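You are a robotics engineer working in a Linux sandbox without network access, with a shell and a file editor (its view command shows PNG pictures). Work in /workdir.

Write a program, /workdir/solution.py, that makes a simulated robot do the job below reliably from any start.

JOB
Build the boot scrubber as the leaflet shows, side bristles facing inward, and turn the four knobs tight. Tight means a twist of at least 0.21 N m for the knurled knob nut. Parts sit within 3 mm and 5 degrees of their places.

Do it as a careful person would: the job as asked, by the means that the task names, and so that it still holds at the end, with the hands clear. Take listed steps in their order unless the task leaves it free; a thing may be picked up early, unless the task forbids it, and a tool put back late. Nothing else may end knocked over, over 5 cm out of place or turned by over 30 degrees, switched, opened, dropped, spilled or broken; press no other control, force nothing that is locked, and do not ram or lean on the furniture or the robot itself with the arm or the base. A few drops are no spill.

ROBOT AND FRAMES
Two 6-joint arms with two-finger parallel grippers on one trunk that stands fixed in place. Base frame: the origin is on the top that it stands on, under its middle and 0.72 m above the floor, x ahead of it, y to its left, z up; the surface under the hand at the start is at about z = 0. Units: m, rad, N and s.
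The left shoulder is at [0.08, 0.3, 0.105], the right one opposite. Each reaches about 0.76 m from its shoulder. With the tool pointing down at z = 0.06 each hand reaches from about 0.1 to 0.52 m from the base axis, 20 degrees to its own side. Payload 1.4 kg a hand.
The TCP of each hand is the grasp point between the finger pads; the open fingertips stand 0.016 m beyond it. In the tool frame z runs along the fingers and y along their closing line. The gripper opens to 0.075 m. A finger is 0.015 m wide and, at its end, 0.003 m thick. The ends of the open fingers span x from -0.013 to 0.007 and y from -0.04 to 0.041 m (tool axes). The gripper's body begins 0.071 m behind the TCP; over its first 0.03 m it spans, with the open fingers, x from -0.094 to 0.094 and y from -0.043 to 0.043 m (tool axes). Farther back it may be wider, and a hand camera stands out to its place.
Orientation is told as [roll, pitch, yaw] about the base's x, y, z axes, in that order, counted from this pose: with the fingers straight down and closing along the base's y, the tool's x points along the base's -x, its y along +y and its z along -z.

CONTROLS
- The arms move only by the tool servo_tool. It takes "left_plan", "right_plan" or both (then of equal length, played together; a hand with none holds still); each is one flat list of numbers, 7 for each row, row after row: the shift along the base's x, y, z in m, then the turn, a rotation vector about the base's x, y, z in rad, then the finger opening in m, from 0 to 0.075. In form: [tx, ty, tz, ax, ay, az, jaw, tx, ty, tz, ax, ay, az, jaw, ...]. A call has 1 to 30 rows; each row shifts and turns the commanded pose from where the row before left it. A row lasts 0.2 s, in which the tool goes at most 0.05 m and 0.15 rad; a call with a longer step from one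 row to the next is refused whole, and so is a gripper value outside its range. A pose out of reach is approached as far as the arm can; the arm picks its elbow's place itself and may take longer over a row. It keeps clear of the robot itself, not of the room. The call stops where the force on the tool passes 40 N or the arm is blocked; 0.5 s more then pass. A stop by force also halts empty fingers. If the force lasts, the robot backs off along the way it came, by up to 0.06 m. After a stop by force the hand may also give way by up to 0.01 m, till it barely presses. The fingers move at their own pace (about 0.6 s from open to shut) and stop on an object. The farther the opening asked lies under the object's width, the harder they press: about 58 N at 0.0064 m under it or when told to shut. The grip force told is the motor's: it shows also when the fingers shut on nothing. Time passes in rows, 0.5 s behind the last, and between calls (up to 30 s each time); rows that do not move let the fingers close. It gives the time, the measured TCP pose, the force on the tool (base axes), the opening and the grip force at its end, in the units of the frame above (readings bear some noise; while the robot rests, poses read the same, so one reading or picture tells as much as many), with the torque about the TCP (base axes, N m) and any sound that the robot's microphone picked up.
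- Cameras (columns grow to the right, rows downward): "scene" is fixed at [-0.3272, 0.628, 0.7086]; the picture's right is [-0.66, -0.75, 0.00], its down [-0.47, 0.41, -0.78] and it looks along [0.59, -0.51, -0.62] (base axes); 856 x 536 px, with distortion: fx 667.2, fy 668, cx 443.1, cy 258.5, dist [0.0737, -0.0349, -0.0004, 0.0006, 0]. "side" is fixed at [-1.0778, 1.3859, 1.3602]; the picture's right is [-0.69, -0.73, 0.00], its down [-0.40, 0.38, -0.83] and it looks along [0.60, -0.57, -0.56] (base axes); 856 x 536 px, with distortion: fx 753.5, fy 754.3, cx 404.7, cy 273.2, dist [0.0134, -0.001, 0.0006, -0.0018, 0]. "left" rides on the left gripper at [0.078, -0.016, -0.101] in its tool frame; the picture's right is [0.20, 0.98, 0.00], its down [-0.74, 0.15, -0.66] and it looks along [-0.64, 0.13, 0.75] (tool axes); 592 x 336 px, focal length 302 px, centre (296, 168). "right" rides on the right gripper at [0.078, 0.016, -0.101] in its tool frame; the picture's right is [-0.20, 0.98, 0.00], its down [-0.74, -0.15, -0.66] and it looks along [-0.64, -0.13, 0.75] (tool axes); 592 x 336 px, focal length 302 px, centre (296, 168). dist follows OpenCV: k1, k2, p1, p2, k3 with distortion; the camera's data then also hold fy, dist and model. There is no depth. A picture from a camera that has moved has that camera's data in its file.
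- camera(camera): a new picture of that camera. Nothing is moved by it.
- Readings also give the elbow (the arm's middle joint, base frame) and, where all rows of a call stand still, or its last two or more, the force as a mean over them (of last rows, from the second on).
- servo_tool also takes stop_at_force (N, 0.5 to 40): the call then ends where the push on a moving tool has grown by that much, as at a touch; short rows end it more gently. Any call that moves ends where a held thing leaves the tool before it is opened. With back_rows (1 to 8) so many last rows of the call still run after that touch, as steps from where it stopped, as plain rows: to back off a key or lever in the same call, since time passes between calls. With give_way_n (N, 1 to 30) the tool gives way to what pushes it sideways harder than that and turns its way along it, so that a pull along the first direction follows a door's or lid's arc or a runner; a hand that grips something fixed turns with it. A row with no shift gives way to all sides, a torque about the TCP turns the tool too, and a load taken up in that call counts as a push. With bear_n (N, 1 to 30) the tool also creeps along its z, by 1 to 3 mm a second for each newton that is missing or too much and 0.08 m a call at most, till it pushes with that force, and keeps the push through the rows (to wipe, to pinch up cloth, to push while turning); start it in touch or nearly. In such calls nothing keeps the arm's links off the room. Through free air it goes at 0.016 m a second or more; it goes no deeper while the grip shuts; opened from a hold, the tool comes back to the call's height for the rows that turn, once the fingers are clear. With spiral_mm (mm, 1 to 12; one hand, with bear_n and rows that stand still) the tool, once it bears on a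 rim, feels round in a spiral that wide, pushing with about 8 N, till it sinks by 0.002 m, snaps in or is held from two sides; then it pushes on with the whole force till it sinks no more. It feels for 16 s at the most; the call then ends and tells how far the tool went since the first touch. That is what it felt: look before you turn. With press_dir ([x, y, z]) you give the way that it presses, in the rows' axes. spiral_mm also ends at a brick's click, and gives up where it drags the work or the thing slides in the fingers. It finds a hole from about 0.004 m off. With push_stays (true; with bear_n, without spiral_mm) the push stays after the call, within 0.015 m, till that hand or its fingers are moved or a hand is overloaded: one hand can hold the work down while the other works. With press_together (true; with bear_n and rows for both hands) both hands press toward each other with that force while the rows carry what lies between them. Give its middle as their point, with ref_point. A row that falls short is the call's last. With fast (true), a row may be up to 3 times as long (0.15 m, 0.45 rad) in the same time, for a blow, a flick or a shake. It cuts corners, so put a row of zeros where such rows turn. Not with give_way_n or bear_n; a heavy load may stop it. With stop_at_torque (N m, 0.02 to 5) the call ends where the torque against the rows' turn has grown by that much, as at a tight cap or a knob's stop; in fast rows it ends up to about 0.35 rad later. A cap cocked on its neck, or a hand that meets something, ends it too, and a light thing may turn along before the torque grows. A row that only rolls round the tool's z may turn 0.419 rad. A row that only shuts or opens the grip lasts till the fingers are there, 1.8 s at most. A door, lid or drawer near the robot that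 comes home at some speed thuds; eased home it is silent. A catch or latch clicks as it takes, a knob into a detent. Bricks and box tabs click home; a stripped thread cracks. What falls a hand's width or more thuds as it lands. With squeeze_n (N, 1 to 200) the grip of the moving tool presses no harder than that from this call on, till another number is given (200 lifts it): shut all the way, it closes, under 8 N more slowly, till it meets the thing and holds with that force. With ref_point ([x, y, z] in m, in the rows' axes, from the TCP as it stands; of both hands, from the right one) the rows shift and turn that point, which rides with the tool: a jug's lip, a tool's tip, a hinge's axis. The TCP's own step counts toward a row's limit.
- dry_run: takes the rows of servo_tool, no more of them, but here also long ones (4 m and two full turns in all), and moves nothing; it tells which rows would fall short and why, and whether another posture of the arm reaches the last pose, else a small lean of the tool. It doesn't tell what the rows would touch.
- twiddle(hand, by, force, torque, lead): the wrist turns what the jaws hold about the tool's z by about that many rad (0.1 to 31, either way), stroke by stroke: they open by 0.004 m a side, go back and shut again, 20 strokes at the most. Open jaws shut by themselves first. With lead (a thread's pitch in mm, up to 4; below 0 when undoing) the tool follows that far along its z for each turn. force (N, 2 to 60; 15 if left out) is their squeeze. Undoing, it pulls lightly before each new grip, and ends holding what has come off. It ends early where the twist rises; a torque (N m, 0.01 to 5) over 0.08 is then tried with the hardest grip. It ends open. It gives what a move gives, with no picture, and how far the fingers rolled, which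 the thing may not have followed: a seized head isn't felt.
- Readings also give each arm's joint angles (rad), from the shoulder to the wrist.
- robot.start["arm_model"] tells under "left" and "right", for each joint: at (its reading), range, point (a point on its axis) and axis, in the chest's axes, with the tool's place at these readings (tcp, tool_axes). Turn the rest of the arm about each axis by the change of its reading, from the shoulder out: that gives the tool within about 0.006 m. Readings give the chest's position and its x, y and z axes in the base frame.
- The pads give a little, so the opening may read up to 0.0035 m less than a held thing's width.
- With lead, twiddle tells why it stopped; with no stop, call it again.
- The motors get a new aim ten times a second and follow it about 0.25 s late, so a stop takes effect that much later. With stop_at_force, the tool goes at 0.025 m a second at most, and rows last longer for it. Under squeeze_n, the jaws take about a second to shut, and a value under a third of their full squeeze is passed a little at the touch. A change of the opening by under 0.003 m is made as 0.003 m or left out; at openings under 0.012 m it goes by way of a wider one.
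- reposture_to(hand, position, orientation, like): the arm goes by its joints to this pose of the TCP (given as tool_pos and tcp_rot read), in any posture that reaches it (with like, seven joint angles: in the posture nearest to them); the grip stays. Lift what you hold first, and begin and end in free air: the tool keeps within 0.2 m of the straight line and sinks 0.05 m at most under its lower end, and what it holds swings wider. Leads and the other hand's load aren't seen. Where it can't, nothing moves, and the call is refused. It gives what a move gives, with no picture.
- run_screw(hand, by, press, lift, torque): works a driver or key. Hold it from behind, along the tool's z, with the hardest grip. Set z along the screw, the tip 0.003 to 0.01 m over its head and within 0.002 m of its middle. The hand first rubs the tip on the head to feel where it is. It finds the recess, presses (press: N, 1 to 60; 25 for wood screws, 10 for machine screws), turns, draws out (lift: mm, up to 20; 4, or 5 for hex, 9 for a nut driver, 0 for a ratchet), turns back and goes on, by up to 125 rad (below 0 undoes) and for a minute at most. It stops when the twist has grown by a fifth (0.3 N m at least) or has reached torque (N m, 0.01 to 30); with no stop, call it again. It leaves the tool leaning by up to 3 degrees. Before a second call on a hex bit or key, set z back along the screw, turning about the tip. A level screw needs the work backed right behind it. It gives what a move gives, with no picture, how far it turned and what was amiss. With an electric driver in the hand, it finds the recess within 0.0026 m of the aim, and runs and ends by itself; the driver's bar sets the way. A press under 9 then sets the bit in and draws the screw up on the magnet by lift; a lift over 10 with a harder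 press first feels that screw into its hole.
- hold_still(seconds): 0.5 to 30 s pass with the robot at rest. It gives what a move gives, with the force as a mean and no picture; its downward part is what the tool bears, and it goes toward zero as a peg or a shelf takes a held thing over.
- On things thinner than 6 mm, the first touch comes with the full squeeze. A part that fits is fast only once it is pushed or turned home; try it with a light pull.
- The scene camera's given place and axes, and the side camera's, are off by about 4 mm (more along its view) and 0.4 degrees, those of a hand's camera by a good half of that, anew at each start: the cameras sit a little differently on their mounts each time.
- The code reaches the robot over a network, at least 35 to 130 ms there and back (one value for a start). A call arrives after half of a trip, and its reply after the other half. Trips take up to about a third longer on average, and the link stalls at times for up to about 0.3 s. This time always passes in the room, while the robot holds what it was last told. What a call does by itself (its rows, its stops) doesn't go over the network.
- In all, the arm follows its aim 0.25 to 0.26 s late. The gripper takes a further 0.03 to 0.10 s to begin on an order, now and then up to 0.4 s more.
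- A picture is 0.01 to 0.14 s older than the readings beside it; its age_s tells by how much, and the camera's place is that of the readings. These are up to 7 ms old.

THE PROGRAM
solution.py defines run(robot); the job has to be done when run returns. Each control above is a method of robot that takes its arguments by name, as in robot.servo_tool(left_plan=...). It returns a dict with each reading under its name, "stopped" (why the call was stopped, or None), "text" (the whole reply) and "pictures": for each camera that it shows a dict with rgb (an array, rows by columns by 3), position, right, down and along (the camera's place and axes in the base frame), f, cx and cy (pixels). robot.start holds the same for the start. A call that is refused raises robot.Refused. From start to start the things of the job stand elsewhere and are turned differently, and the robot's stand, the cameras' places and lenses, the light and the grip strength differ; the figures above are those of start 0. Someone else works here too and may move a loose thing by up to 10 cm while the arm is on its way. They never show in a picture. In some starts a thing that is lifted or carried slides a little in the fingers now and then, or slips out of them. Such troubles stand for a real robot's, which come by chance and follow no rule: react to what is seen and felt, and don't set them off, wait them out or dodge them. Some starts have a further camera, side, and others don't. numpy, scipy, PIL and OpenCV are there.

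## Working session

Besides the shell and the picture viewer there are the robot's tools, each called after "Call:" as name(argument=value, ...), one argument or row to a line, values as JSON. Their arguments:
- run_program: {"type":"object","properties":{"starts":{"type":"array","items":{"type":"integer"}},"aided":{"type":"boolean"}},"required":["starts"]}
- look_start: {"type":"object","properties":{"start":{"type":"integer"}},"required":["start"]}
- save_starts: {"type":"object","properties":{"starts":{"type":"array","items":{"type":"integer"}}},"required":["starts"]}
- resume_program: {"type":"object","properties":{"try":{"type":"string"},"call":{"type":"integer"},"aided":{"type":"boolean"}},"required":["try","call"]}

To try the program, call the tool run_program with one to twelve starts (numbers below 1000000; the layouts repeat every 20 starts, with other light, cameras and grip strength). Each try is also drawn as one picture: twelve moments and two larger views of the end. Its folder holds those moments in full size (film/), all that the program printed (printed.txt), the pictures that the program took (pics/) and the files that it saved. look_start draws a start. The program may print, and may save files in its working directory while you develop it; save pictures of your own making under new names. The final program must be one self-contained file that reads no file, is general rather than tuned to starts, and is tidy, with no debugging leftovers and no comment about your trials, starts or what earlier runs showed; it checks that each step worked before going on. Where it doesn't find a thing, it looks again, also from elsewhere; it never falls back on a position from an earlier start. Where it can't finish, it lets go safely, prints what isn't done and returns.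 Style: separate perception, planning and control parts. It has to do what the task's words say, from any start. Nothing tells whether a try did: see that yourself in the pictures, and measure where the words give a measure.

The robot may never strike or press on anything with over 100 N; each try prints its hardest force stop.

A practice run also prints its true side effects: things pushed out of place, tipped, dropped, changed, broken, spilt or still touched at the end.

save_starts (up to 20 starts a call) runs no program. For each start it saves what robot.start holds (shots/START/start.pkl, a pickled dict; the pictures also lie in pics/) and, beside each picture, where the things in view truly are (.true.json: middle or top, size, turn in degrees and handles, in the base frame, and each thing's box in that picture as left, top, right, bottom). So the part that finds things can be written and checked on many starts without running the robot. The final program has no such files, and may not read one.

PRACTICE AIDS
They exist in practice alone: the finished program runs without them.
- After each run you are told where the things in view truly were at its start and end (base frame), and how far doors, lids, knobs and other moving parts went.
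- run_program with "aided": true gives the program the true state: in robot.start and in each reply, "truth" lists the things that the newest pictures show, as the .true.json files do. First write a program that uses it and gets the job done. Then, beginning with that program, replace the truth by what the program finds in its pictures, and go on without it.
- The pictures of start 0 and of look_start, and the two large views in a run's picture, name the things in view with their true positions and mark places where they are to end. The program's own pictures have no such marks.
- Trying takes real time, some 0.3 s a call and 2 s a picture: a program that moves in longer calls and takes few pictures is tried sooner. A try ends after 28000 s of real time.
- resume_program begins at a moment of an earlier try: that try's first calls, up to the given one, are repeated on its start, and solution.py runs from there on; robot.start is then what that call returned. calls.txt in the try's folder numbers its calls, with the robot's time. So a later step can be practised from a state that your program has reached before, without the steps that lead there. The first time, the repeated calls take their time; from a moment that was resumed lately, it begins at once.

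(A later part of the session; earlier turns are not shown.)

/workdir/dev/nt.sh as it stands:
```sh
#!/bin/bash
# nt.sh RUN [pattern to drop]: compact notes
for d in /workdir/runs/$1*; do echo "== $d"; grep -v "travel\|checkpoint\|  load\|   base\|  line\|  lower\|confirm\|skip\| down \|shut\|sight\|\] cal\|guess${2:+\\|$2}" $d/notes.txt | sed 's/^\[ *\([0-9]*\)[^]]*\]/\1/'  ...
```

```bash
cd /workdir; W=200 bash dev/nt.sh 017_start1 "find\|TEXT"
```

```text
== /workdir/runs/017_start1
40 base [335.9 62. 0. ] 0.10325717982609461
73 PICK left red sole brush [290.4 372.7 31.2] yaw -0 tilt 0 grasp 3 cost 0.3 0.1
81 TO True [335.8 112. 10. ] 0.2
87 peck red sole brush [0. 0.] seen [5.5 3.7] at [0.3 0.2]
92 rise left 20.000000000000004
95 VERIFY red sole brush 0.74 124 [0.2 0.5 0.9] [1. 2.3]
95 PICK left red sole brush [290.6 235.7 29.9] yaw -0 tilt 0 grasp 3 cost 0.6 0.2
103 TO True [336. 12. 10.] 0.4
109 peck red sole brush [0. 0.] seen [5.8 4.8] at [-0.1 0.1]
114 rise left 24.0
117 VERIFY red sole brush 0.95 87 [1.2 0.4 0.5] [1.4 1.9]
117 PICK left red sole brush [290.5 304.7 31. ] yaw -0 tilt 0 grasp 2 cost 0.8 0.0
125 TO True [335.9 62. 10. ] 0.8
136 peck red sole brush [0. 0.] seen [2. 5.7] at [-2.5 -0.9]
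144 peck red sole brush [0. 0.] seen [2.9 6.7] at [-1.4 0. ]
161 peck red sole brush [-1.2 -0.2] seen [4.7 2.4] at [-0.1 -0.9]
173 peck red sole brush [1.2 0.2] seen [3.3 6.5] at [-1.3 0.4]
178 rise left 16.0
181 VERIFY red sole brush 0.85 150 [-0. 0. 2.3] [1.4 3.5]
183 VERIFY red sole brush 0.77 125 [-0.5 2.2 0.8] [3.4 3.6]
185 VERIFY red sole brush 0.97 60 [ 0.5 -0. 0.1] [1.9 2. ]
185 PICK left scraper bar [290. 439. 25.1] yaw 0 tilt 0 grasp 4 cost 1.2 0.1
193 TO True [250.9 61.8 46. ] 1.1
200 peck scraper bar [0. 0.] seen [11.4 11.3] at [-0.4 -0.3]
211 VERIFY scraper bar 0.79 260 [-0.2 -0.4 1.3] [0.7 2.3]
211 PICK left scraper bar [289.7 495. 25.1] yaw -0 tilt 0 grasp 12 cost 2.2 0.4
219 TO True [420.9 62.1 36. ] 1.9
237 peck scraper bar [0. 0.] seen [12.5 2.2] at [ 0.5 -0.3]
256 peck scraper bar [0. 0.] seen [12.1 11. ] at [ 0.8 -0.1]
276 rise left 4.0000000000000036
279 VERIFY scraper bar 0.66 141 [-0.5 0.2 2.8] [3.8 2. ]
281 VERIFY scraper bar 0.8 202 [-0.2 0.7 1.8] [1.7 2.3]
281 PICK left sleeve [428.3 328.1 21.2] yaw -1 tilt 0 grasp 2 cost 0.8 0.2
289 TO True [250.7 161.8 40. ] 0.5
299 peck sleeve [0. 0.] seen [9.7] at [0.5 0.7]
304 rise left 84.0
307 VERIFY sleeve 0.93 35 [-0.1 0.8 1.2] [1.5]
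307 PICK left sleeve [485.9 307.7 21.9] yaw -1 tilt 0 grasp 1 cost 1.2 0.6
315 TO True [420.7 162.1 40. ] 0.6
325 peck sleeve [0. 0.] seen [8.5] at [ 0.1 -0.5]
334 rise left 84.0
337 VERIFY sleeve 0.92 32 [ 0.2 -0.3 0.4] [0.6]
337 PICK left sleeve [436.6 474.6 22.9] yaw 0 tilt 0 grasp 6 cost 1.3 0.4
345 TO True [251.1 -38.2 40. ] 0.8
353 peck sleeve [0. 0.] seen [9.5] at [0.5 0.1]
358 rise left 80.0
361 VERIFY sleeve 0.96 37 [ 0.2 -0.2 -0. ] [0.3]
361 PICK left sleeve [472.1 465.3 23.8] yaw -0 tilt 0 grasp 7 cost 2.4 0.4
369 TO True [421.1 -37.9 40. ] 2.0
377 peck sleeve [0. 0.] seen [8.9] at [ 1. -0.5]
382 rise left 83.99999999999999
385 VERIFY sleeve 0.9 34 [ 0.4 -0.1 1.3] [1.4]
386 PICK right blue side brush [ 291.5 -200.4 26. ] yaw 0 tilt 0 grasp 18 cost 0.9 0.6
394 TO True [336.1 -38. 54. ] 0.3
402 peck blue side brush [0. 0.] seen [9.5 8.9] at [-0.3 0.4]
407 rise right 16.0
410 VERIFY blue side brush 0.9 160 [-0.5 0.3 0.5] [1. 0.7]
411 PICK left blue side brush [ 291.2 -119.8 25.4] yaw -180 tilt 0 grasp 39 cost 0.7 0.5
419 TO True [335.7 162. 54. ] 0.2
426 peck blue side brush [0. 0.] seen [ 9.3 10.7] at [0.5 0.9]
431 rise left 16.0
434 VERIFY blue side brush 0.96 172 [0.3 0.5 1.5] [1.9 1.4]
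435 PICK right yellow side brush [ 291.9 -280. 27.2] yaw 180 tilt 0 grasp 36 cost 3.8 0.0
443 TO False [ 50.4 -137.9 0. ] 3.8
453 PICK left yellow side brush [ 45.9 -125.3 16.9] yaw 22 tilt 0 grasp 38 cost 0.5 0.2
461 TO True [335.7 162. 86. ] 0.3
468 peck yellow side brush [0. 0.] seen [11.1 11.6] at [-0. 0.7]
472 rise left 15.999999999999986
475 VERIFY yellow side brush 0.95 157 [-0.2 -0.2 1.1] [1.6 0.8]
476 PICK right yellow side brush [ 329. -443.8 23. ] yaw 147 tilt 5 grasp 39 cost 4.3 0.3
484 TO False [106. -0. 0.] 4.0
494 PICK left yellow side brush [120.8 1. 17.6] yaw -90 tilt 0 grasp 19 cost 0.9 0.2
502 TO True [336.1 -38. 86. ] 0.8
509 peck yellow side brush [0. 0.] seen [10.3 9.3] at [0.4 1. ]
513 rise left 16.000000000000014
516 VERIFY yellow side brush 0.95 139 [-1.3 0.6 0.5] [1.6 1.6]
517 PICK right knob [ 478. -302.9 24.3] yaw 34 tilt 0 grasp 6 cost 0.4 0.3
525 TO True [251.1 -38.2 128.4] 0.1
542 peck knob [0. 0.] seen [-1.] at [ 1.5 -0.1]
550 peck knob [0. 0.] seen [2.4] at [-0. 0.8]
553 pull -3.6257514700503286 125.42400587530864
557 stroke right 5 -232.5 149.99999999999997
557 rise right 4.0000000000000036
560 knob 0.82 47 [ 0.1 -0.6 0.2] true [251.3 -38.4 125.4]
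565 turn 0 None lag [-0.7 -0.8 0.3] off [ 1. -0.6 -0.3] M [-0. 0. 0.1] jt [0.06, -0.11, 0.67, 0.77, -0.02, -0.19] open 31.5
570 turn 1 None lag [-0.1 -1.1 0.8] off [ 1.1 -0.3 -0.3] M [-0.4 0.2 0.1] jt [0.01, 0.07, 0.18, 0.51, 0.15, -0.2] open 31.5
575 turn 2 None lag [-0.3 -0.4 0.7] off [ 0.5 -0.1 -0.8] M [-0. -0.1 0.1] jt [-0.13, -0.13, 0.41, 0.48, 0.19, -0.18] open 31.6
581 turn 3 None lag [-0.6 -0.5 0.8] off [ 0.7 -0.7 -0.7] M [-0.3 0.2 0.1] jt [-0.03, 0.21, 0.48, 0.56, 0.1, -0.19] open 31.6
584 knob 0.83 49 [-1. 0.2 -0.6] true [251.1 -38.1 123.3]
588 turn 4 None lag [-0.1 -1.1 0.2] off [ 2.9 -1.3 -1.1] M [-0.4 0.1 0.1] jt [0.05, 0.66, 0.42, 0.2, 0.17, -0.11] open 31.6
594 turn 5 None lag [-0.6 -0.9 0.5] off [ 2.4 -1.2 -0.4] M [-0.2 -0. 0.1] jt [0.02, 0.08, 0.43, 0.48, 0.18, -0.16] open 31.6
599 turn 6 None lag [-0.4 -0.9 1. ] off [ 2.7 -1.5 0. ] M [-0.4 0. 0.1] jt [0.36, 0.31, 0.4, 0.39, 0.07, -0.13] open 31.6
604 turn 7 None lag [-0.6 -0.7 0.5] off [ 1.7 -1.3 -0.8] M [-0.2 0.1 0.1] jt [-0.14, 0.02, 0.19, 0.38, 0.11, -0.14] open 31.6
607 knob 0.8 51 [-1.1 0. -0.7] true [251.1 -38.1 121.2]
610 turn 8 None lag [-0.6 -0.9 1.1] off [ 2.1 -1. 0.3] M [-0.3 0.1 0.1] jt [-0.04, -0.11, -0.06, 0.29, 0.23, -0.17] open 31.6
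616 turn 9 None lag [-1. -0.7 0.5] off [ 3. -1.6 -0.7] M [-0.1 -0.1 0.1] jt [0.11, -0.22, 0.06, 0.21, 0.1, -0.1] open 31.6
621 turn 10 None lag [-0.5 -1.2 0.9] off [ 3.8 -1.8 -0.4] M [-0.4 0. 0. ] jt [0.04, 0.06, 0.14, 0.37, 0.22, -0.11] open 31.6
626 turn 11 None lag [-0.8 -0.9 0.2] off [ 2.7 -1.2 -0.6] M [-0. -0.1 0.1] jt [-0.07, -0.15, 0.34, 0.44, 0.15, -0.17] open 31.6
629 knob 0.81 51 [-1.1 0.2 -0.4] true [251.1 -38.1 119.1]
632 turn 12 None lag [-0.6 -0.8 0.4] off [ 3.1 -1.7 -0.5] M [-0.2 -0. 0. ] jt [-0.07, 0.38, 1.09, 0.87, 0.23, -0.16] open 31.6
637 turn 13 None lag [-0.5 -1. 1.4] off [ 2. -1.2 -0.7] M [-0.4 0.1 0.1] jt [0.14, 0.29, 0.31, 0.41, 0.11, -0.19] open 31.6
643 turn 14 None lag [-0.5 -1.7 0.8] off [ 2.7 -1.5 -0.8] M [-0.4 0.1 0.1] jt [0.25, 0.35, 0.36, 0.36, 0.12, -0.16] open 31.6
648 turn 15 stopped in row 10 (right hand): the torque grew by the amount asked; the commanded pose is now the measured one lag [ -0.6 -0.1 101.3] off [0.7 0.2 0. ] M [-0.1 -0.1 -0. ] jt [-0.13, -0.19
650 knob 0.72 45 [-0.5 0.4 -0.1] true [251. -38.4 117.5]
651 PICK right knob [ 455.9 -197.6 23.6] yaw 0 tilt 0 grasp 6 cost 1.2 0.3
651 rise right 12.00000000000001
660 TO True [421.1 -37.9 128.4] 0.9
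666 SETBACK the base isn't where it was
667 rise right 12.00000000000001
678 follow 0.77 187 [ 0.3 -0.7 -0.4 0.1 0.2 0. ]
679 PICK left knob [121.1 -80.3 13.8] yaw 135 tilt 0 grasp 6 cost 0.9 0.2
687 TO True [250.7 161.8 128.4] 0.2
695 SETBACK the base isn't where it was
696 rise left 12.00000000000001
705 follow 0.68 100 [ 1.9 -0.6 -1.4 0. -0.1 0.4]
707 follow 0.75 164 [-2. 0.7 0. -0.1 0.1 -0.6]
710 follow 0.86 144 [-0.7 1.1 -0.1 0. 0.1 -0. ]
712 follow 0.74 161 [-1.4 1.5 0.1 -0. 0. 0. ]
712 BASE NOW [336.3 62.1 0. ] 0.24882641041389164
713 PICK left knob [119.5 80.9 13.2] yaw -120 tilt 0 grasp 5 cost 1.4 0.0
721 TO True [250.9 161.7 128.4] 0.4
725 SETBACK the base isn't where it was
726 rise left 12.00000000000001
735 follow 0.81 173 [-0.5 -8.2 0. 0.3 0.1 -0.1]
737 follow 0.65 165 [-2. 2.1 -5.4 0.5 0.6 -0.2]
739 follow 0.64 161 [-0.4 7.9 -0.1 -0.6 0. -0.6]
741 follow 0.76 101 [ 0.1 -0.6 0.3 -0.4 0.2 0.1]
743 follow 0.63 168 [-2.3 1.2 -5.4 0.5 0.5 -0.2]
746 follow 0.48 172 [19.9 4.1 5.6 -0.5 -1.8 0.2]
748 follow 0.51 160 [-5.2 -4.1 3.5 0.3 0. 0.2]
750 follow 0.51 122 [14.4 -6. 0.6 -0.3 -0.2 -0.3]
752 follow 0.47 158 [35.3 3. 4.3 -0.1 -1. -0.2]
754 follow 0.43 160 [ 7.5 -3.8 6.9 0.3 -0.2 0.1]
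757 follow 0.44 102 [ 1.2 -1.5 -1.4 0.2 -0.2 0.2]
759 follow 0.56 77 [25.2 -7.1 -2.3 0.7 0. 3.5]
761 follow 0.43 94 [ 2.4 14.1 0.8 0. -0.5 3.3]
763 follow 0.39 111 [27.1 0.4 -1.4 -0.1 0.2 2.7]
763 END
```

View /workdir/runs/017_start1/film.png

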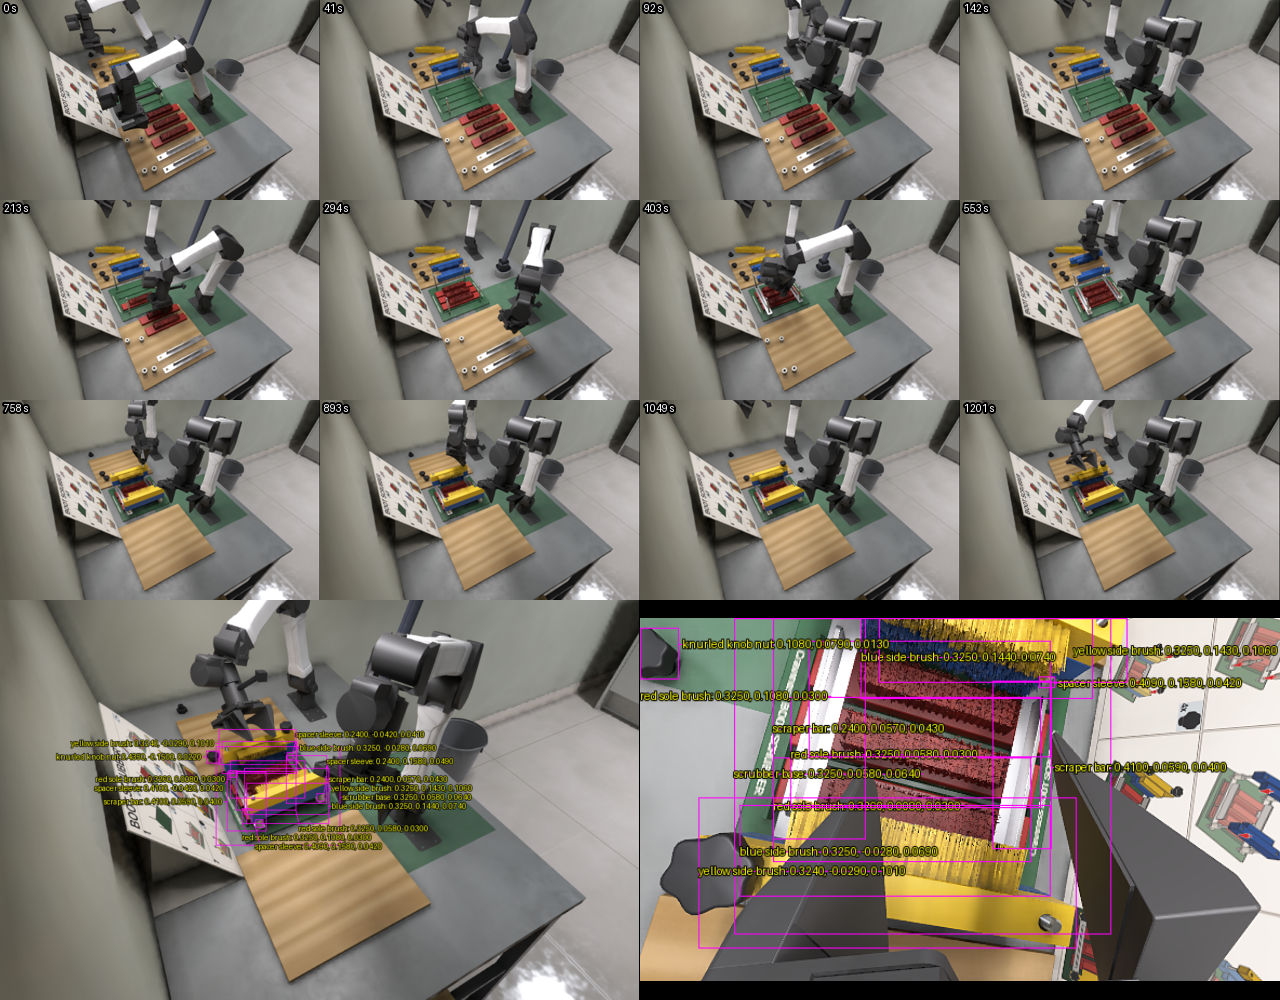

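```bash
cd /workdir; for d in runs/017*; do echo $d; stat -c '%y %n' $d/start.pkl $d/notes.txt $d/film.png; tail -1 $d/notes.txt; du -sh $d; done; df -h /workdir | tail -1; nproc; grep -n "" runs/017_start1/notes.txt | sed -n '/\[ 660/,/\[ 680/p' | cut -c1-200
```

```text
runs/017_start1
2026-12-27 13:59:47.870115645 +0000 runs/017_start1/start.pkl
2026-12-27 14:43:07.206171557 +0000 runs/017_start1/notes.txt
1970-01-01 00:00:00.000000000 +0000 runs/017_start1/film.png
[ 763 1200.5  171] END
74M	runs/017_start1
runs/017_start2
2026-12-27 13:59:47.297614620 +0000 runs/017_start2/start.pkl
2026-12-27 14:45:21.361491837 +0000 runs/017_start2/notes.txt
1970-01-01 00:00:00.000000000 +0000 runs/017_start2/film.png
[ 757 1179.6  203] END
79M	runs/017_start2
runs/017_start5
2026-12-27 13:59:48.017614588 +0000 runs/017_start5/start.pkl
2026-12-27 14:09:46.316811403 +0000 runs/017_start5/notes.txt
1970-01-01 00:00:00.000000000 +0000 runs/017_start5/film.png
[ 230  323.8   66] END
35M	runs/017_start5
runs/017_start9
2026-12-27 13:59:46.541614654 +0000 runs/017_start9/start.pkl
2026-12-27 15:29:00.021559460 +0000 runs/017_start9/notes.txt
1970-01-01 00:00:00.000000000 +0000 runs/017_start9/film.png
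[1494 3329.4 1274] END
216M	runs/017_start9
/dev/vda        252G  2.7G   79G   4% /
2
626:[ 660 1012.8  115]   load knob 0.68 33 [-0.5  0.2 -1.1  0.2 -0.7 -0.1]
627:[ 660 1012.8  115] TO True [421.1 -37.9 128.4] 0.9
628:[ 660 1012.8  115] travel right [420.5 -40.9 167.3] 15
629:[ 662 1015.7  116]   load knob 0.84 41 [ 0.2  0.3  0.3 -0.   0.2  0. ]
630:[ 662 1015.7  116]    base 0.79 79 [-0.8  1.7 -0.1  0.1  0.   0.1] 2.0
631:[ 666 1018.5  116]   load knob 0.84 40 [ 0.  -0.2 -0.   0.   0.  -0. ]
632:[ 666 1018.5  116]    base 0.8 49 [-5.7 10.   1.4  0.1  0.3  0.9] 13.0
633:[ 666 1018.5  116] SETBACK the base isn't where it was
634:[ 667 1019.9  120] rise right 12.00000000000001
635:[ 668 1024.6  120] travel right [122.4 -81.7  85.1] 18
636:[ 675 1034.1  120] confirm knob 0.85 47 [ 1.2 -0.7 -0.1] [ 0.1  0.  -0. ]
637:[ 675 1034.1  121] travel right [338.1  15.9 179.3] 44
638:[ 678 1043.7  122] follow 0.77 187 [ 0.3 -0.7 -0.4  0.1  0.2  0. ]
639:[ 678 1043.7  122] checkpoint 678
640:[ 678 1043.7  123] travel right [ 296.8 -409.2  276.1] 21
641:[ 679 1048.7  123] PICK left knob [121.1 -80.3  13.8] yaw 135 tilt 0 grasp 6 cost 0.9 0.2
642:[ 679 1048.7  123] travel left [121.1 -77.3  97.4] 28
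643:[ 681 1053.4  123] confirm knob 0.94 37 [ 0.4 -0.5  0.5] [ 0. -0. -0.]
644:[ 683 1054.8  123] confirm knob 0.78 50 [-0.7 -0.7 -0.1] [-0.1 -0.  -0. ]
645:[ 684 1056.3  123] down [-0.9  0.7  0.   0.   0.2 -0.1]
646:[ 685 1057.5  123] shut 31.6 32.0
647:[ 687 1059.1  123]   load knob 0.75 48 [-1.3 -0.1 -0.1 -0.4 -0.9  0.2]
648:[ 687 1059.1  123] TO True [250.7 161.8 128.4] 0.2
649:[ 687 1059.1  123] travel left [247.5 162.1 182.5] 11
650:[ 689 1062.7  123]   load knob 0.79 51 [-0.3  0.7 -0.1 -0.1  0.1  0.1]
651:[ 689 1062.7  124]    base 0.61 24 [ 0.3  0.1  1.3  0.3 -0.1  0.8] 2.1
652:[ 693 1066.1  124]   load knob 0.79 51 [-0.  -0.4 -0.3  0.1  0.1 -0. ]
653:[ 693 1066.1  124]    base 0.58 26 [ 0.7  1.3  0.4  0.1 -0.  -0. ] 1.4
654:[ 693 1066.1  124]   line [[-2.0, -3.3, 1.4]] [0.1 0.1 1.2]
655:[ 695 1067.5  125]   load knob 0.76 49 [ 0.1  0.1 -0.3  0.   0.1 -0. ]
656:[ 695 1067.5  125]    base 0.63 27 [ 3.5 -1.4 -0.3 -0.2 -0.3  0.5] 4.4
657:[ 695 1067.5  125] SETBACK the base isn't where it was
658:[ 696 1069.1  129] rise left 12.00000000000001
659:[ 697 1074.2  129] travel left [121.7  82.8  85.3] 20
660:[ 703 1084.3  129] confirm knob 0.79 47 [ 0.2  1.5 -1. ] [-0.1  0.1 -0. ]
661:[ 703 1084.3  130] travel left [297.1 166.  231.7] 27
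662:[ 705 1091.5  131] follow 0.68 100 [ 1.9 -0.6 -1.4  0.  -0.1  0.4]
663:[ 705 1091.5  132] travel left [351.5 109.  186.8] 9
664:[ 707 1095.3  133] follow 0.75 164 [-2.   0.7  0.  -0.1  0.1 -0.6]
665:[ 707 1095.3  134] travel left [291.7 416.2 273.6] 16
666:[ 708 1099.7  134] travel right [378.5 -13.7 191.1] 17
667:[ 710 1102.9  135] follow 0.86 144 [-0.7  1.1 -0.1  0.   0.1 -0. ]
668:[ 710 1102.9  136] travel right [243.6  45.7 291.6] 7
669:[ 712 1106.9  137] follow 0.74 161 [-1.4  1.5  0.1 -0.   0.   0. ]
670:[ 712 1106.9  137] BASE NOW [336.3  62.1   0. ] 0.24882641041389164
671:[ 712 1106.9  137] checkpoint 712
672:[ 712 1106.9  137] travel right [ 296.8 -409.2  276.1] 17
673:[ 713 1111.7  137] PICK left knob [119.5  80.9  13.2] yaw -120 tilt 0 grasp 5 cost 1.4 0.0
674:[ 713 1111.7  137] travel left [118.5  82.   97.3] 26
675:[ 715 1115.4  137] confirm knob 0.93 46 [1.5 0.6 0.4] [-0. -0.  0.]
676:[ 717 1116.9  138] confirm knob 0.83 48 [ 0.8  0.1 -0.4] [ 0.  -0.1  0. ]
677:[ 718 1118.5  138] down [ 0.5 -0.6 -0.9 -0.1  0.2  0.2]
678:[ 719 1119.7  138] shut 31.0 32.0
679:[ 721 1121.2  138]   load knob 0.79 37 [-1.6  0.1  0.5 -0.2 -0.9  0. ]
680:[ 721 1121.2  138] TO True [250.9 161.7 128.4] 0.4
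681:[ 721 1121.2  138] travel left [247.1 161.6 168.2] 12
682:[ 723 1123.9  138]   load knob 0.78 36 [-0.2  0.2 -0.5 -0.1 -0.   0. ]
683:[ 723 1123.9  139]    base 0.57 39 [ 0.4  1.   0.1  0.1 -0.  -0. ] 1.1
684:[ 725 1125.7  139]   load knob 0.76 36 [ 0.3 -0.2  0.1  0.1  0.  -0. ]
685:[ 725 1125.7  139]    base 0.63 95 [11.4 -8.1  7.6 -0.1 -0.1 -0.5] 15.0
686:[ 725 1125.7  139] SETBACK the base isn't where it was
687:[ 726 1127.2  144] rise left 12.00000000000001
688:[ 727 1132.9  144] travel left [119.2  83.4  87.4] 12
689:[ 733 1141.7  144] confirm knob 0.9 46 [0.2 1.5 0.1] [-0.1 -0.   0. ]
690:[ 733 1141.7  145] travel left [332.3 141.1 263.3] 20
691:[ 735 1147.9  146] follow 0.81 173 [-0.5 -8.2  0.   0.3  0.1 -0.1]
692:[ 735 1147.9  147] travel left [350.8  37.2 204.8] 9
693:[ 737 1151.8  148] follow 0.65 165 [-2.   2.1 -5.4  0.5  0.6 -0.2]
694:[ 737 1151.8  149] travel left [276.   57.9 232.7] 7
695:[ 739 1155.0  150] follow 0.64 161 [-0.4  7.9 -0.1 -0.6  0.  -0.6]
696:[ 739 1155.0  151] travel left [348.1 185.1 218.1] 9
697:[ 741 1158.7  152] follow 0.76 101 [ 0.1 -0.6  0.3 -0.4  0.2  0.1]
698:[ 741 1158.7  152] travel left [350.8  37.2 204.8] 9
699:[ 743 1162.0  154] follow 0.63 168 [-2.3  1.2 -5.4  0.5  0.5 -0.2]
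700:[ 744 1162.0  155] travel left [276.   57.9 232.7] 7
701:[ 746 1166.3  156] follow 0.48 172 [19.9  4.1  5.6 -0.5 -1.8  0.2]
702:[ 746 1166.3  157] travel left [332.3 141.1 263.3] 8
703:[ 748 1169.6  158] follow 0.51 160 [-5.2 -4.1  3.5  0.3  0.   0.2]
704:[ 748 1169.6  159] travel left [235.9 102.6 201.7] 12
705:[ 750 1174.1  160] follow 0.51 122 [14.4 -6.   0.6 -0.3 -0.2 -0.3]
706:[ 750 1174.1  161] travel left [276.   57.9 232.7] 11
707:[ 752 1177.7  162] follow 0.47 158 [35.3  3.   4.3 -0.1 -1.  -0.2]
708:[ 752 1177.7  163] travel left [332.3 141.1 263.3] 8
709:[ 754 1181.2  164] follow 0.43 160 [ 7.5 -3.8  6.9  0.3 -0.2  0.1]
710:[ 754 1181.2  165] travel left [291.7 416.2 273.6] 17
711:[ 755 1186.5  165] travel right [338.1  15.9 179.3] 21
712:[ 757 1189.9  166] follow 0.44 102 [ 1.2 -1.5 -1.4  0.2 -0.2  0.2]
713:[ 757 1189.9  167] travel right [311.2 123.2 216. ] 9
714:[ 759 1193.5  168] follow 0.56 77 [25.2 -7.1 -2.3  0.7  0.   3.5]
715:[ 759 1193.5  168] travel right [279.8 145.2 262.6] 8
716:[ 761 1196.6  170] follow 0.43 94 [ 2.4 14.1  0.8  0.  -0.5  3.3]
717:[ 761 1196.6  170] travel right [338.1  15.9 179.3] 11
718:[ 763 1200.5  171] follow 0.39 111 [27.1  0.4 -1.4 -0.1  0.2  2.7]
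719:[ 763 1200.5  171] END
```

```bash
cd /workdir; W=150 bash dev/nt.sh 017_start2 "find\|TEXT\|turn [0-9] \|turn 1[0-3] None\|follow"; W=170 bash dev/nt.sh 017_start5 "find"; W=150 bash dev/nt.sh 017_start9 "find\|TEXT" | head -30
```

```text
== /workdir/runs/017_start2
51 base [322.4 56.8 0. ] -0.13530299562218814
84 PICK left red sole brush [277.9 230.7 31. ] yaw -0 tilt 0 grasp 2 cost 0.3 0.2
92 TO True [322.5 106.8 10. ] 0.1
99 peck red sole brush [0. 0.] seen [3.7 7.5] at [-1.7 0.1]
104 rise left 20.000000000000004
107 VERIFY red sole brush 0.7 119 [-0.2 0.9 0.7] [1.6 1.2]
107 PICK left red sole brush [278.2 299. 31.7] yaw -0 tilt 0 grasp 2 cost 0.7 0.2
115 TO True [322.3 6.8 10. ] 0.7
127 peck red sole brush [0. 0.] seen [5.1 5.3] at [-1.2 -0.7]
132 rise left 11.999999999999996
135 VERIFY red sole brush 0.75 96 [-0.2 -0.9 1.1] [1.8 1.7]
135 PICK left red sole brush [277.5 368.7 30.3] yaw -0 tilt 1 grasp 2 cost 0.8 0.1
139 SETBACK not where it was seen: red sole brush
147 BASE NOW [321.5 56.1 0. ] -0.1915196578962982
157 PICK left red sole brush [305.6 278.1 30.3] yaw 1 tilt 0 grasp 3 cost 0.9 0.0
165 TO True [321.5 56.1 10. ] 0.9
179 peck red sole brush [0. 0.] seen [3.1 1.5] at [-0.1 -0.7]
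183 peck red sole brush [0. 0.] seen [2. 0.9] at [ 0.2 -0.7]
190 peck red sole brush [-1.2 -0.2] seen [5.7 4.8] at [-0.4 -0.4]
195 rise left 16.0
198 VERIFY red sole brush 0.85 50 [0.9 1.7 1.1] [2.3 3.8]
200 VERIFY red sole brush 0.71 93 [ 1.7 -1.4 4.3] [5.8 3.9]
202 VERIFY red sole brush 0.95 108 [ 1. -0.3 1.1] [1.2 2.9]
202 PICK left scraper bar [237.9 493.3 25.4] yaw 171 tilt 0 grasp 4 cost 1.1 0.1
210 TO True [236.5 56.4 46. ] 1.0
217 peck scraper bar [0. 0.] seen [11.7 12.9] at [0.7 0.1]
226 VERIFY scraper bar 0.81 271 [-0.2 0.6 0. ] [1.7 1.8]
226 PICK left scraper bar [278.8 433. 22.4] yaw -0 tilt 0 grasp 4 cost 1.9 0.1
234 TO True [406.5 55.8 46. ] 1.7
242 peck scraper bar [0. 0.] seen [12.6 10.1] at [-1.1 -1.4]
249 VERIFY scraper bar 0.81 164 [-0.7 0.1 2.2] [2.6 2. ]
249 PICK left sleeve [415.5 387.5 25.3] yaw -0 tilt 0 grasp 2 cost 0.7 0.2
257 TO True [236.9 156.4 40. ] 0.5
265 peck sleeve [0. 0.] seen [10.9] at [-0.6 0. ]
270 rise left 84.0
273 VERIFY sleeve 0.94 38 [-0.5 0.3 -0.6] [0.8]
273 PICK left sleeve [443.4 480. 25. ] yaw -0 tilt 0 grasp 2 cost 0.9 0.3
281 TO True [406.9 155.8 40. ] 0.6
292 peck sleeve [0. 0.] seen [10.5] at [ 0.7 -0.1]
297 rise left 83.99999999999999
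300 VERIFY sleeve 0.9 33 [ 0.6 -0.2 1. ] [1.2]
300 PICK left sleeve [475.1 427.8 25.8] yaw 1 tilt 0 grasp 2 cost 1.1 0.3
308 TO True [236.2 -43.6 40. ] 0.8
315 peck sleeve [0. 0.] seen [11.4] at [ 0.1 -0.6]
320 rise left 84.00000000000001
331 BASE NOW [322.3 56.9 0. ] 0.005049062947242278
333 VERIFY sleeve 0.95 31 [ 0.8 -0.5 0.3] [1.]
333 PICK left sleeve [443.1 240.7 23.2] yaw 0 tilt 0 grasp 1 cost 2.3 0.5
341 TO True [407.3 -43.1 40. ] 1.4
355 peck sleeve [0. 0.] seen [11.] at [-0.2 -0.3]
360 rise left 87.99999999999999
363 VERIFY sleeve 0.96 45 [ 0.5 -0.4 0.5] [0.8]
364 PICK right blue side brush [ 275.3 -203.9 25.8] yaw 0 tilt 0 grasp 18 cost 0.8 0.6
372 TO True [322.3 -43.1 54. ] 0.2
379 peck blue side brush [0. 0.] seen [9.6 9.1] at [-0.2 0.3]
384 rise right 16.0
387 VERIFY blue side brush 0.96 226 [-0.5 -0.1 0.8] [0.9 1.1]
388 PICK left blue side brush [ 275.8 -124.5 25.5] yaw 180 tilt 0 grasp 38 cost 0.9 0.8
396 TO True [322.3 156.9 54. ] 0.2
404 peck blue side brush [0. 0.] seen [ 9.6 10.2] at [-0.2 0.9]
409 rise left 16.0
412 VERIFY blue side brush 0.89 137 [-0.5 0.2 0.4] [1.6 0.9]
413 PICK right yellow side brush [ 274.7 -365.2 24.3] yaw -0 tilt 0 grasp 10 cost 1.1 0.6
421 TO True [322.3 -43.1 86. ] 0.5
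428 peck yellow side brush [0. 0.] seen [11.3 11. ] at [-1.3 0.4]
434 rise right 15.999999999999986
437 VERIFY yellow side brush 0.85 171 [ 0.9 -0. 0.2] [1.1 1. ]
437 PICK right yellow side brush [ 275.2 -285.3 24.4] yaw -180 tilt 0 grasp 36 cost 3.9 0.0
445 TO False [ 50.4 -137.9 0. ] 3.8
457 PICK left yellow side brush [ 45.1 -124.6 16.4] yaw 23 tilt 0 grasp 31 cost 0.5 0.3
465 TO True [322.3 156.9 86. ] 0.2
479 peck yellow side brush [0. 0.] seen [11.6 11.7] at [ 0.8 -0.6]
483 rise left 19.99999999999999
486 VERIFY yellow side brush 0.97 186 [ 0.4 -0.3 0.3] [1.2 0.6]
487 PICK right knob [ 440.6 -202.1 19.9] yaw 0 tilt 0 grasp 6 cost 0.3 0.2
495 TO True [237.3 -43.1 128.4] 0.1
514 peck knob [0. 0.] seen [0.5] at [ 0.3 -0.3]
523 peck knob [0. 0.] seen [-0.1] at [-0.5 0.7]
529 peck knob [-0.2 -1.2] seen [0.3] at [ 0.2 -0.5]
547 peck knob [0.2 1.2] seen [-0.5] at [-0.9 0.2]
566 peck knob [ 1. -0.1] seen [-6.2] at [ 0.4 -2.6]
588 peck knob [-1. 0.1] seen [0.4] at [-1.1 -0.4]
603 peck knob [-0.3 -2.4] seen [-0.3] at [ 0.1 -2.6]
610 peck knob [0.3 2.4] seen [3.9] at [0.1 2.3]
613 pull -3.9447479898215425 124.8857654589524
617 stroke right 4 -187.5 239.99999999999997
619 knob 0.92 49 [-0.9 0.3 -0.6] true [236.8 -42.8 124. ]
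648 knob 0.86 49 [-0.1 -0.5 -0.4] true [236.8 -42.8 120.7]
678 knob 0.86 47 [ 0.1 -0.3 -0.2] true [236.8 -42.9 117.5]
696 turn 10 stopped in row 29 (right hand): the torque grew by the amount asked; the commanded pose is now the measured one lag [-0. 0.1 49.5] off [-1
698 knob 0.95 48 [ 0.9 -0.7 -1. ] true [237.1 -43.6 114.7]
699 PICK right knob [ 481.6 -349. 19.8] yaw 11 tilt 0 grasp 6 cost 0.8 0.3
699 rise right 12.00000000000001
708 TO True [407.3 -43.1 128.4] 0.5
720 SETBACK the base isn't where it was
721 rise right 12.00000000000001
757 END
== /workdir/runs/017_start5
51 base [318.8 60.9 0. ] 0.39408674915884606
84 PICK left red sole brush [272.9 371.1 31. ] yaw 0 tilt 0 grasp 2 cost 0.2 0.1
92 TO True [318.4 110.9 10. ] 0.1
94 SETBACK the red sole brush doesn't show in the fingers
104 follow 0.91 683 [ 0.5 0.2 0.3 -0. 0.1 0.2]
104 PICK left red sole brush [273.6 234.2 31.1] yaw 0 tilt 0 grasp 3 cost 0.4 0.2
112 TO True [318.4 110.9 10. ] 0.2
124 peck red sole brush [0. 0.] seen [3.1 0.2] at [ 1.2 -0.6]
128 peck red sole brush [0. 0.] seen [2.6 0.8] at [ 1. -0.4]
136 peck red sole brush [-1.2 -0.2] seen [4.9 1.7] at [ 1. -0.3]
143 peck red sole brush [1.2 0.2] seen [ 3.2 -1.5] at [ 1.2 -0. ]
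153 peck red sole brush [ 0.2 -1. ] seen [5.4 2.4] at [ 1. -0.9]
164 peck red sole brush [-0.2 1. ] seen [5.1 2.2] at [ 1. -0.4]
174 peck red sole brush [-2.4 -0.4] seen [5.8 2.7] at [ 0.2 -1. ]
184 peck red sole brush [2.4 0.4] seen [4.2 2.7] at [ 0.5 -0.1]
196 peck red sole brush [-3.5 -0.6] seen [5.9 2.4] at [-0.3 -1. ]
217 peck red sole brush [3.5 0.6] seen [ 3.2 -0.8] at [ 2. -0.]
218 SETBACK the red sole brush doesn't go on
219 rise left 16.0
223 SETBACK in recovery the left arm was stopped: out of reach
224 rise left 128.0
226 SETBACK in recovery the left arm was stopped: out of reach
227 rise left 16.000000000000014
228 SETBACK in recovery the left arm was stopped: out of reach
229 rise left 4.0000000000000036
230 SETBACK in recovery the left arm was stopped: out of reach
230 END
== /workdir/runs/017_start9
41 base [330.6 58.5 0. ] -0.039231315922375685
74 PICK left red sole brush [285.1 232.5 30.3] yaw -0 tilt 0 grasp 2 cost 0.3 0.2
82 TO True [330.6 108.5 10. ] 0.1
89 peck red sole brush [0. 0.] seen [5.1 7.8] at [-0.6 -0.6]
94 rise left 20.000000000000004
97 VERIFY red sole brush 0.71 130 [-0.4 0.6 1.7] [1.2 2.6]
97 PICK left red sole brush [285.4 300.8 31.8] yaw -0 tilt 0 grasp 3 cost 0.9 0.5
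105 TO True [330.5 8.5 10. ] 0.4
113 peck red sole brush [0. 0.] seen [5.3 1.8] at [ 3.1 -1. ]
131 peck red sole brush [0. 0.] seen [6.1 4.3] at [-0.9 -0.8]
136 rise left 20.000000000000004
139 VERIFY red sole brush 0.97 65 [ 0.9 -0.1 0.8] [1. 2.1]
139 PICK left red sole brush [240.3 366.9 30.8] yaw 175 tilt 0 grasp 9 cost 1.0 0.0
147 TO True [330.6 58.5 10. ] 1.0
159 peck red sole brush [0. 0.] seen [8.4 7.5] at [0.1 1.3]
164 rise left 16.0
167 VERIFY red sole brush 0.91 74 [ 1.1 2.2 -1.5] [6.1 2.7]
169 VERIFY red sole brush 0.91 154 [ 0.4 -0.1 1.6] [0.8 3.8]
171 VERIFY red sole brush 0.74 81 [ 1.3 -3.1 2.4] [3.7 5.5]
173 follow 0.78 516 [ 0. -0.8 1. 0. 0.3 -0.1]
175 follow 0.88 437 [-1. 1.3 0.1 -0. 0. 0.2]
177 follow 0.83 435 [-0.4 0.4 -0.1 0. -0.1 0.2]
179 follow 0.78 535 [-0.1 -0. 0.8 -0.1 0.4 0. ]
179 BASE NOW [331.4 58.3 0. ] -0.09593732712054923
179 SETBACK no way was found to take a red sole brush to its seat
181 follow 0.73 489 [-1. 0.3 -0.1 -0. 0. 0.1]
227 SETBACK no way was found to take a red sole brush to its seat
229 follow 0.83 518 [-0.6 0.5 0.2 0. 0.1 0.1]
275 SETBACK no way was found to take a red sole brush to its seat
```

```bash
cd /workdir; grep -v "checkpoint" runs/017_start5/notes.txt | sed 's/^\[ *\([0-9]*\)[^]]*\]/\1/' | tr -s ' ' | cut -c1-190 | awk '($1>=84 && $1<=125) || $1>=196' | grep -v "find\|skip"; cat dev/rec.py dev/rp.py
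```

```text
84 PICK left red sole brush [272.9 371.1 31. ] yaw 0 tilt 0 grasp 2 cost 0.2 0.1
84 travel left [242.9 370.9 117. ] 23
86 confirm red sole brush 0.75 27 [-0.5 -9.7 -0.3] [-0.8 1.3 -0. ]
86 confirm scraper bar 0.66 125 [1. 0.6 0.3] [ 0. 0.3 -0.2]
86 confirm red sole brush 0.92 61 [ 1.1 -0.7 0. ] [4.2 0.5 0.1]
88 confirm red sole brush 0.75 43 [ 0. -0.9 0. ] [-0. 0. 0.2]
88 confirm scraper bar 0.71 130 [0.8 0. 2. ] [ 0.3 0.5 -0.6]
88 confirm red sole brush 0.76 37 [-0. 0.4 -0. ] [0.1 0. 0.1]
89 down [-0.2 -0.9 0.7 -0.2 -0.1 0.2]
90 shut 29.1 31.0
92 load red sole brush 0.72 22 [-0. -9.8 -1.5 4.7 -0. 0.1]
92 TO True [318.4 110.9 10. ] 0.1
92 travel left [288.5 116.5 102.5] 19
94 load red sole brush 0.0 0 [ 0. -0. -0. -0. 0. 0.]
94 SETBACK the red sole brush doesn't show in the fingers
95 travel left [124.9 29.9 94.5] 16
102 confirm red sole brush 0.67 28 [9.5 0.2 0.3] [-0.7 -1.6 0.7]
102 travel left [323.3 85.2 146.7] 19
104 follow 0.91 683 [ 0.5 0.2 0.3 -0. 0.1 0.2]
104 PICK left red sole brush [273.6 234.2 31.1] yaw 0 tilt 0 grasp 3 cost 0.4 0.2
104 travel left [242.1 234. 116.9] 15
106 confirm red sole brush 0.99 48 [0.3 1.8 0.4] [ 0. -0.1 0.3]
106 confirm red sole brush 0.96 79 [-0.5 2. -0.3] [-4.1 -0.1 0.6]
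108 confirm red sole brush 0.95 48 [-0.1 0.2 -0.5] [-0. -0. 0.1]
108 confirm red sole brush 0.88 73 [-0. 0.2 -0.8] [-0.2 -0.2 0. ]
109 down [ 0.6 0.7 -0.1 0. 0.2 0. ]
110 shut 29.4 31.0
112 load red sole brush 1.0 27 [ 0. 0.2 0.1 -0. 1. 0.4]
112 TO True [318.4 110.9 10. ] 0.2
112 travel left [286.4 110.6 103.9] 16
114 load red sole brush 0.99 27 [-0.1 -0. -0.3 0. -0.1 0.2]
114 base 0.8 337 [ 2.5 1.1 0.4 0.1 -0.3 0.3] 3.0
118 load red sole brush 0.99 27 [-0.3 -0.3 -1.2 0. 1.7 -0.1]
118 base 0.82 307 [ 1.8 0.7 0.8 -0.1 -0.1 0.2] 2.3
118 line [[0.7, -0.7, 1.9], [0.7, -0.2, -3.0]] [-0. 1.4 0.1]
122 load red sole brush 0.99 27 [ 0. -0.2 0. 0.1 -0. -0.1]
122 base 0.81 312 [ 1.4 0.4 0.7 -0. -0.2 0.1] 1.5
122 line [[-1.1, 0.1, -0.3], [-1.1, -0.1, -1.1]] [-0.2 0.2 -0.1]
124 load red sole brush 0.99 27 [ 0.1 -0. 0.3 0. -0.4 -0. ]
124 base 0.8 303 [ 2. 0.9 -0.1 -0. -0.2 0.3] 2.6
124 peck red sole brush [0. 0.] seen [3.1 0.2] at [ 1.2 -0.6]
196 load red sole brush 0.99 27 [ 0.1 -0. 0.3 0. -0.1 0. ]
196 base 0.79 301 [ 0.6 -0.6 0.4 -0.2 -0.2 0. ] 0.6
196 peck red sole brush [-3.5 -0.6] seen [5.9 2.4] at [-0.3 -1. ]
198 load red sole brush 1.0 27 [-0. -0.1 -0.2 0. -0. -0. ]
198 base 0.82 319 [ 1.2 -0.2 1. -0.1 -0.3 0.1] 1.1
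198 line [[-7.2, -0.8, -1.4], [-7.2, -0.9, -1.3]] [ 0.3 -0. -0. ]
202 load red sole brush 0.97 26 [-0. -0. -0. 0. 0.5 0.1]
202 base 0.82 306 [ 1.8 0.7 0.2 -0.1 -0.2 0.2] 2.3
202 line [[-1.5, -0.4, 2.2], [-1.5, -1.1, -0.6]] [-0.2 0.8 -0.2]
206 load red sole brush 0.97 26 [ 0. -0. 0.1 0. -0.2 -0. ]
206 base 0.84 323 [ 2.3 0.8 0.3 -0. -0.2 0.2] 2.8
206 line [[-1.8, -0.2, 0.0], [-1.8, -0.7, -0.5]] [-0.1 0.1 -0.1]
210 load red sole brush 0.96 26 [-0. 0. -0. 0. 0.7 0. ]
210 base 0.83 317 [ 2.5 1.2 0.2 0. -0.2 0.3] 3.2
210 line [[-2.0, -0.3, 1.3], [-2.0, -1.1, -2.1]] [-0. 1. -0.2]
214 load red sole brush 0.99 27 [ 0.1 -0.1 0.2 0. -0.7 -0.1]
214 base 0.81 317 [ 2.7 1.4 0.7 0. -0.3 0.3] 3.5
214 line [[-1.4, -0.4, -1.9], [-1.4, -0.7, -0.9]] [-0. -0.3 -0.1]
217 load red sole brush 0.99 28 [ 0.1 -0.1 0.5 0.1 -1. -0.1]
217 base 0.81 303 [ 2.9 1.6 -0.1 0. -0.3 0.3] 3.6
217 peck red sole brush [3.5 0.6] seen [ 3.2 -0.8] at [ 2. -0.]
218 SETBACK the red sole brush doesn't go on
219 rise left 16.0
220 travel left [241.8 236.3 104.9] 12
223 SETBACK in recovery the left arm was stopped: out of reach
224 rise left 128.0
225 travel left [241.8 236.3 104.9] 6
226 SETBACK in recovery the left arm was stopped: out of reach
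227 rise left 16.000000000000014
228 SETBACK in recovery the left arm was stopped: out of reach
229 rise left 4.0000000000000036
230 SETBACK in recovery the left arm was stopped: out of reach
230 END
from core import *
import glob,os
def rundir(r): return r if os.path.isdir(r) else glob.glob(f'/workdir/runs/{r}*')[0]
def calls(run):
    run=rundir(run); out=[]
    with open(run+'/rec.pkl','rb') as f:
        while True:
            try: out.append(pickle.load(f))
            except EOFError: break
    files=sorted(glob.glob(run+'/pics/*.png'),key=lambda x:int(os.path.basename(x).split('_')[0])); files=[x for x in files if not os.path.basename(x).startswith('000')]; k=0
    for i,(n,kw,r) in enumerate(out):
        for c,P in r.get('pictures',{}).items():
            if i==0: P['file']=f'{run}/pics/000_{c}.png'
            elif k<len(files): P['file']=files[k]; k+=1
    return out
def pic(P): return dict(P,rgb=cv2.imread(P['file'])[:,:,::-1])
def pics(run): return [(i,pic(P)) for i,(n,kw,r) in enumerate(calls(run)) if i for P in r.get('pictures',{}).values()]
if __name__=='__main__':
    P=pics(sys.argv[1]); a=sys.argv[2:]
    if len(a)==1 and '-' in a[0]: lo,hi=map(int,a[0].split('-')); P=[p for p in P if lo<=p[0]<=hi]
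    elif a: P=[p for p in P if str(p[0]) in a]
    print([i for i,_ in P]); sheet([bgr(p,i) for i,p in P],3 if len(P)<=9 else 4,'/workdir/v/a.png',1 if len(P)<=9 else .7)
def show(run,lo,hi):
    C=calls(run)
    for i in range(lo,min(hi+1,len(C))):
        n,kw,r=C[i]
        if n=='camera' or 'refused' in r: print(i,n,kw if n=='camera' else r); continue
        h='left' if 'left_plan' in kw or kw.get('hand')=='left' else 'right'
        pl=np.array(kw.get(h+'_plan',[0]*7)).reshape(-1,7)
        extra=[l for l in r['text'].split('\n') if not l.startswith(('left','right','clock','chest','head pan'))]
        print(i,h[0],len(pl),np.round(pl[:,:3].sum(0)/MM,1),np.round(pl[:,3:6].sum(0)/DEG,1),round(pl[-1,6],4),{k:v for k,v in kw.items() if 'plan' not in k} or '','->',np.array(r[h+'_tool_pos'])/MM,np.round(np.array(r[h+'_tcp_rot'])/DEG,1),r[h+'_wrist_force'],r[h+'_wrist_torque'],r[h+'_opening'],r['clock'],extra or '')
"""offline replay: builder(run, ck) and view(b, C, call)"""
import rec
from core import *
import glob,os
SC = np.array([MM] * 3 + [DEG] * 3)
import core
def note(*a): print(*a)
core.note=note; core.SC=SC
src=open('/workdir/dev/harness.py').read()
exec(src[src.index('def describe'):src.index('def jt')],core.__dict__); exec(src[src.index('def restore'):src.index('def checkpoint')],core.__dict__)
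describe=core.describe
np.set_printoptions(precision=1)
class Fake: pass
def cks(run): return sorted(int(os.path.basename(f)[:-4]) for f in glob.glob(rec.rundir(run)+'/ck/*.pkl'))
def builder(run,call):
    d=rec.rundir(run); rb=Fake(); rb.start=pickle.load(open(d+'/start.pkl','rb')); b=Builder(rb)
    k=[c for c in cks(run) if c<=call]
    if k: core.restore(b,pickle.load(open(f'{d}/ck/{k[-1]}.pkl','rb')))
    b.C=rec.calls(run); return b
def view(b,call):
    n,kw,r=b.C[call]; side=kw['camera']; arm=[a for a in b.arms if a.side==side][0]
    i=call
    while 'left_tool_pos' not in b.C[i][2]: i-=1
    b.link.readings=b.C[i][2]
    return arm,arm.view(rec.pic(r['pictures'][side]))
def out(ims,cols=2,S=1): sheet(ims,cols,'/workdir/v/a.png',S)
```

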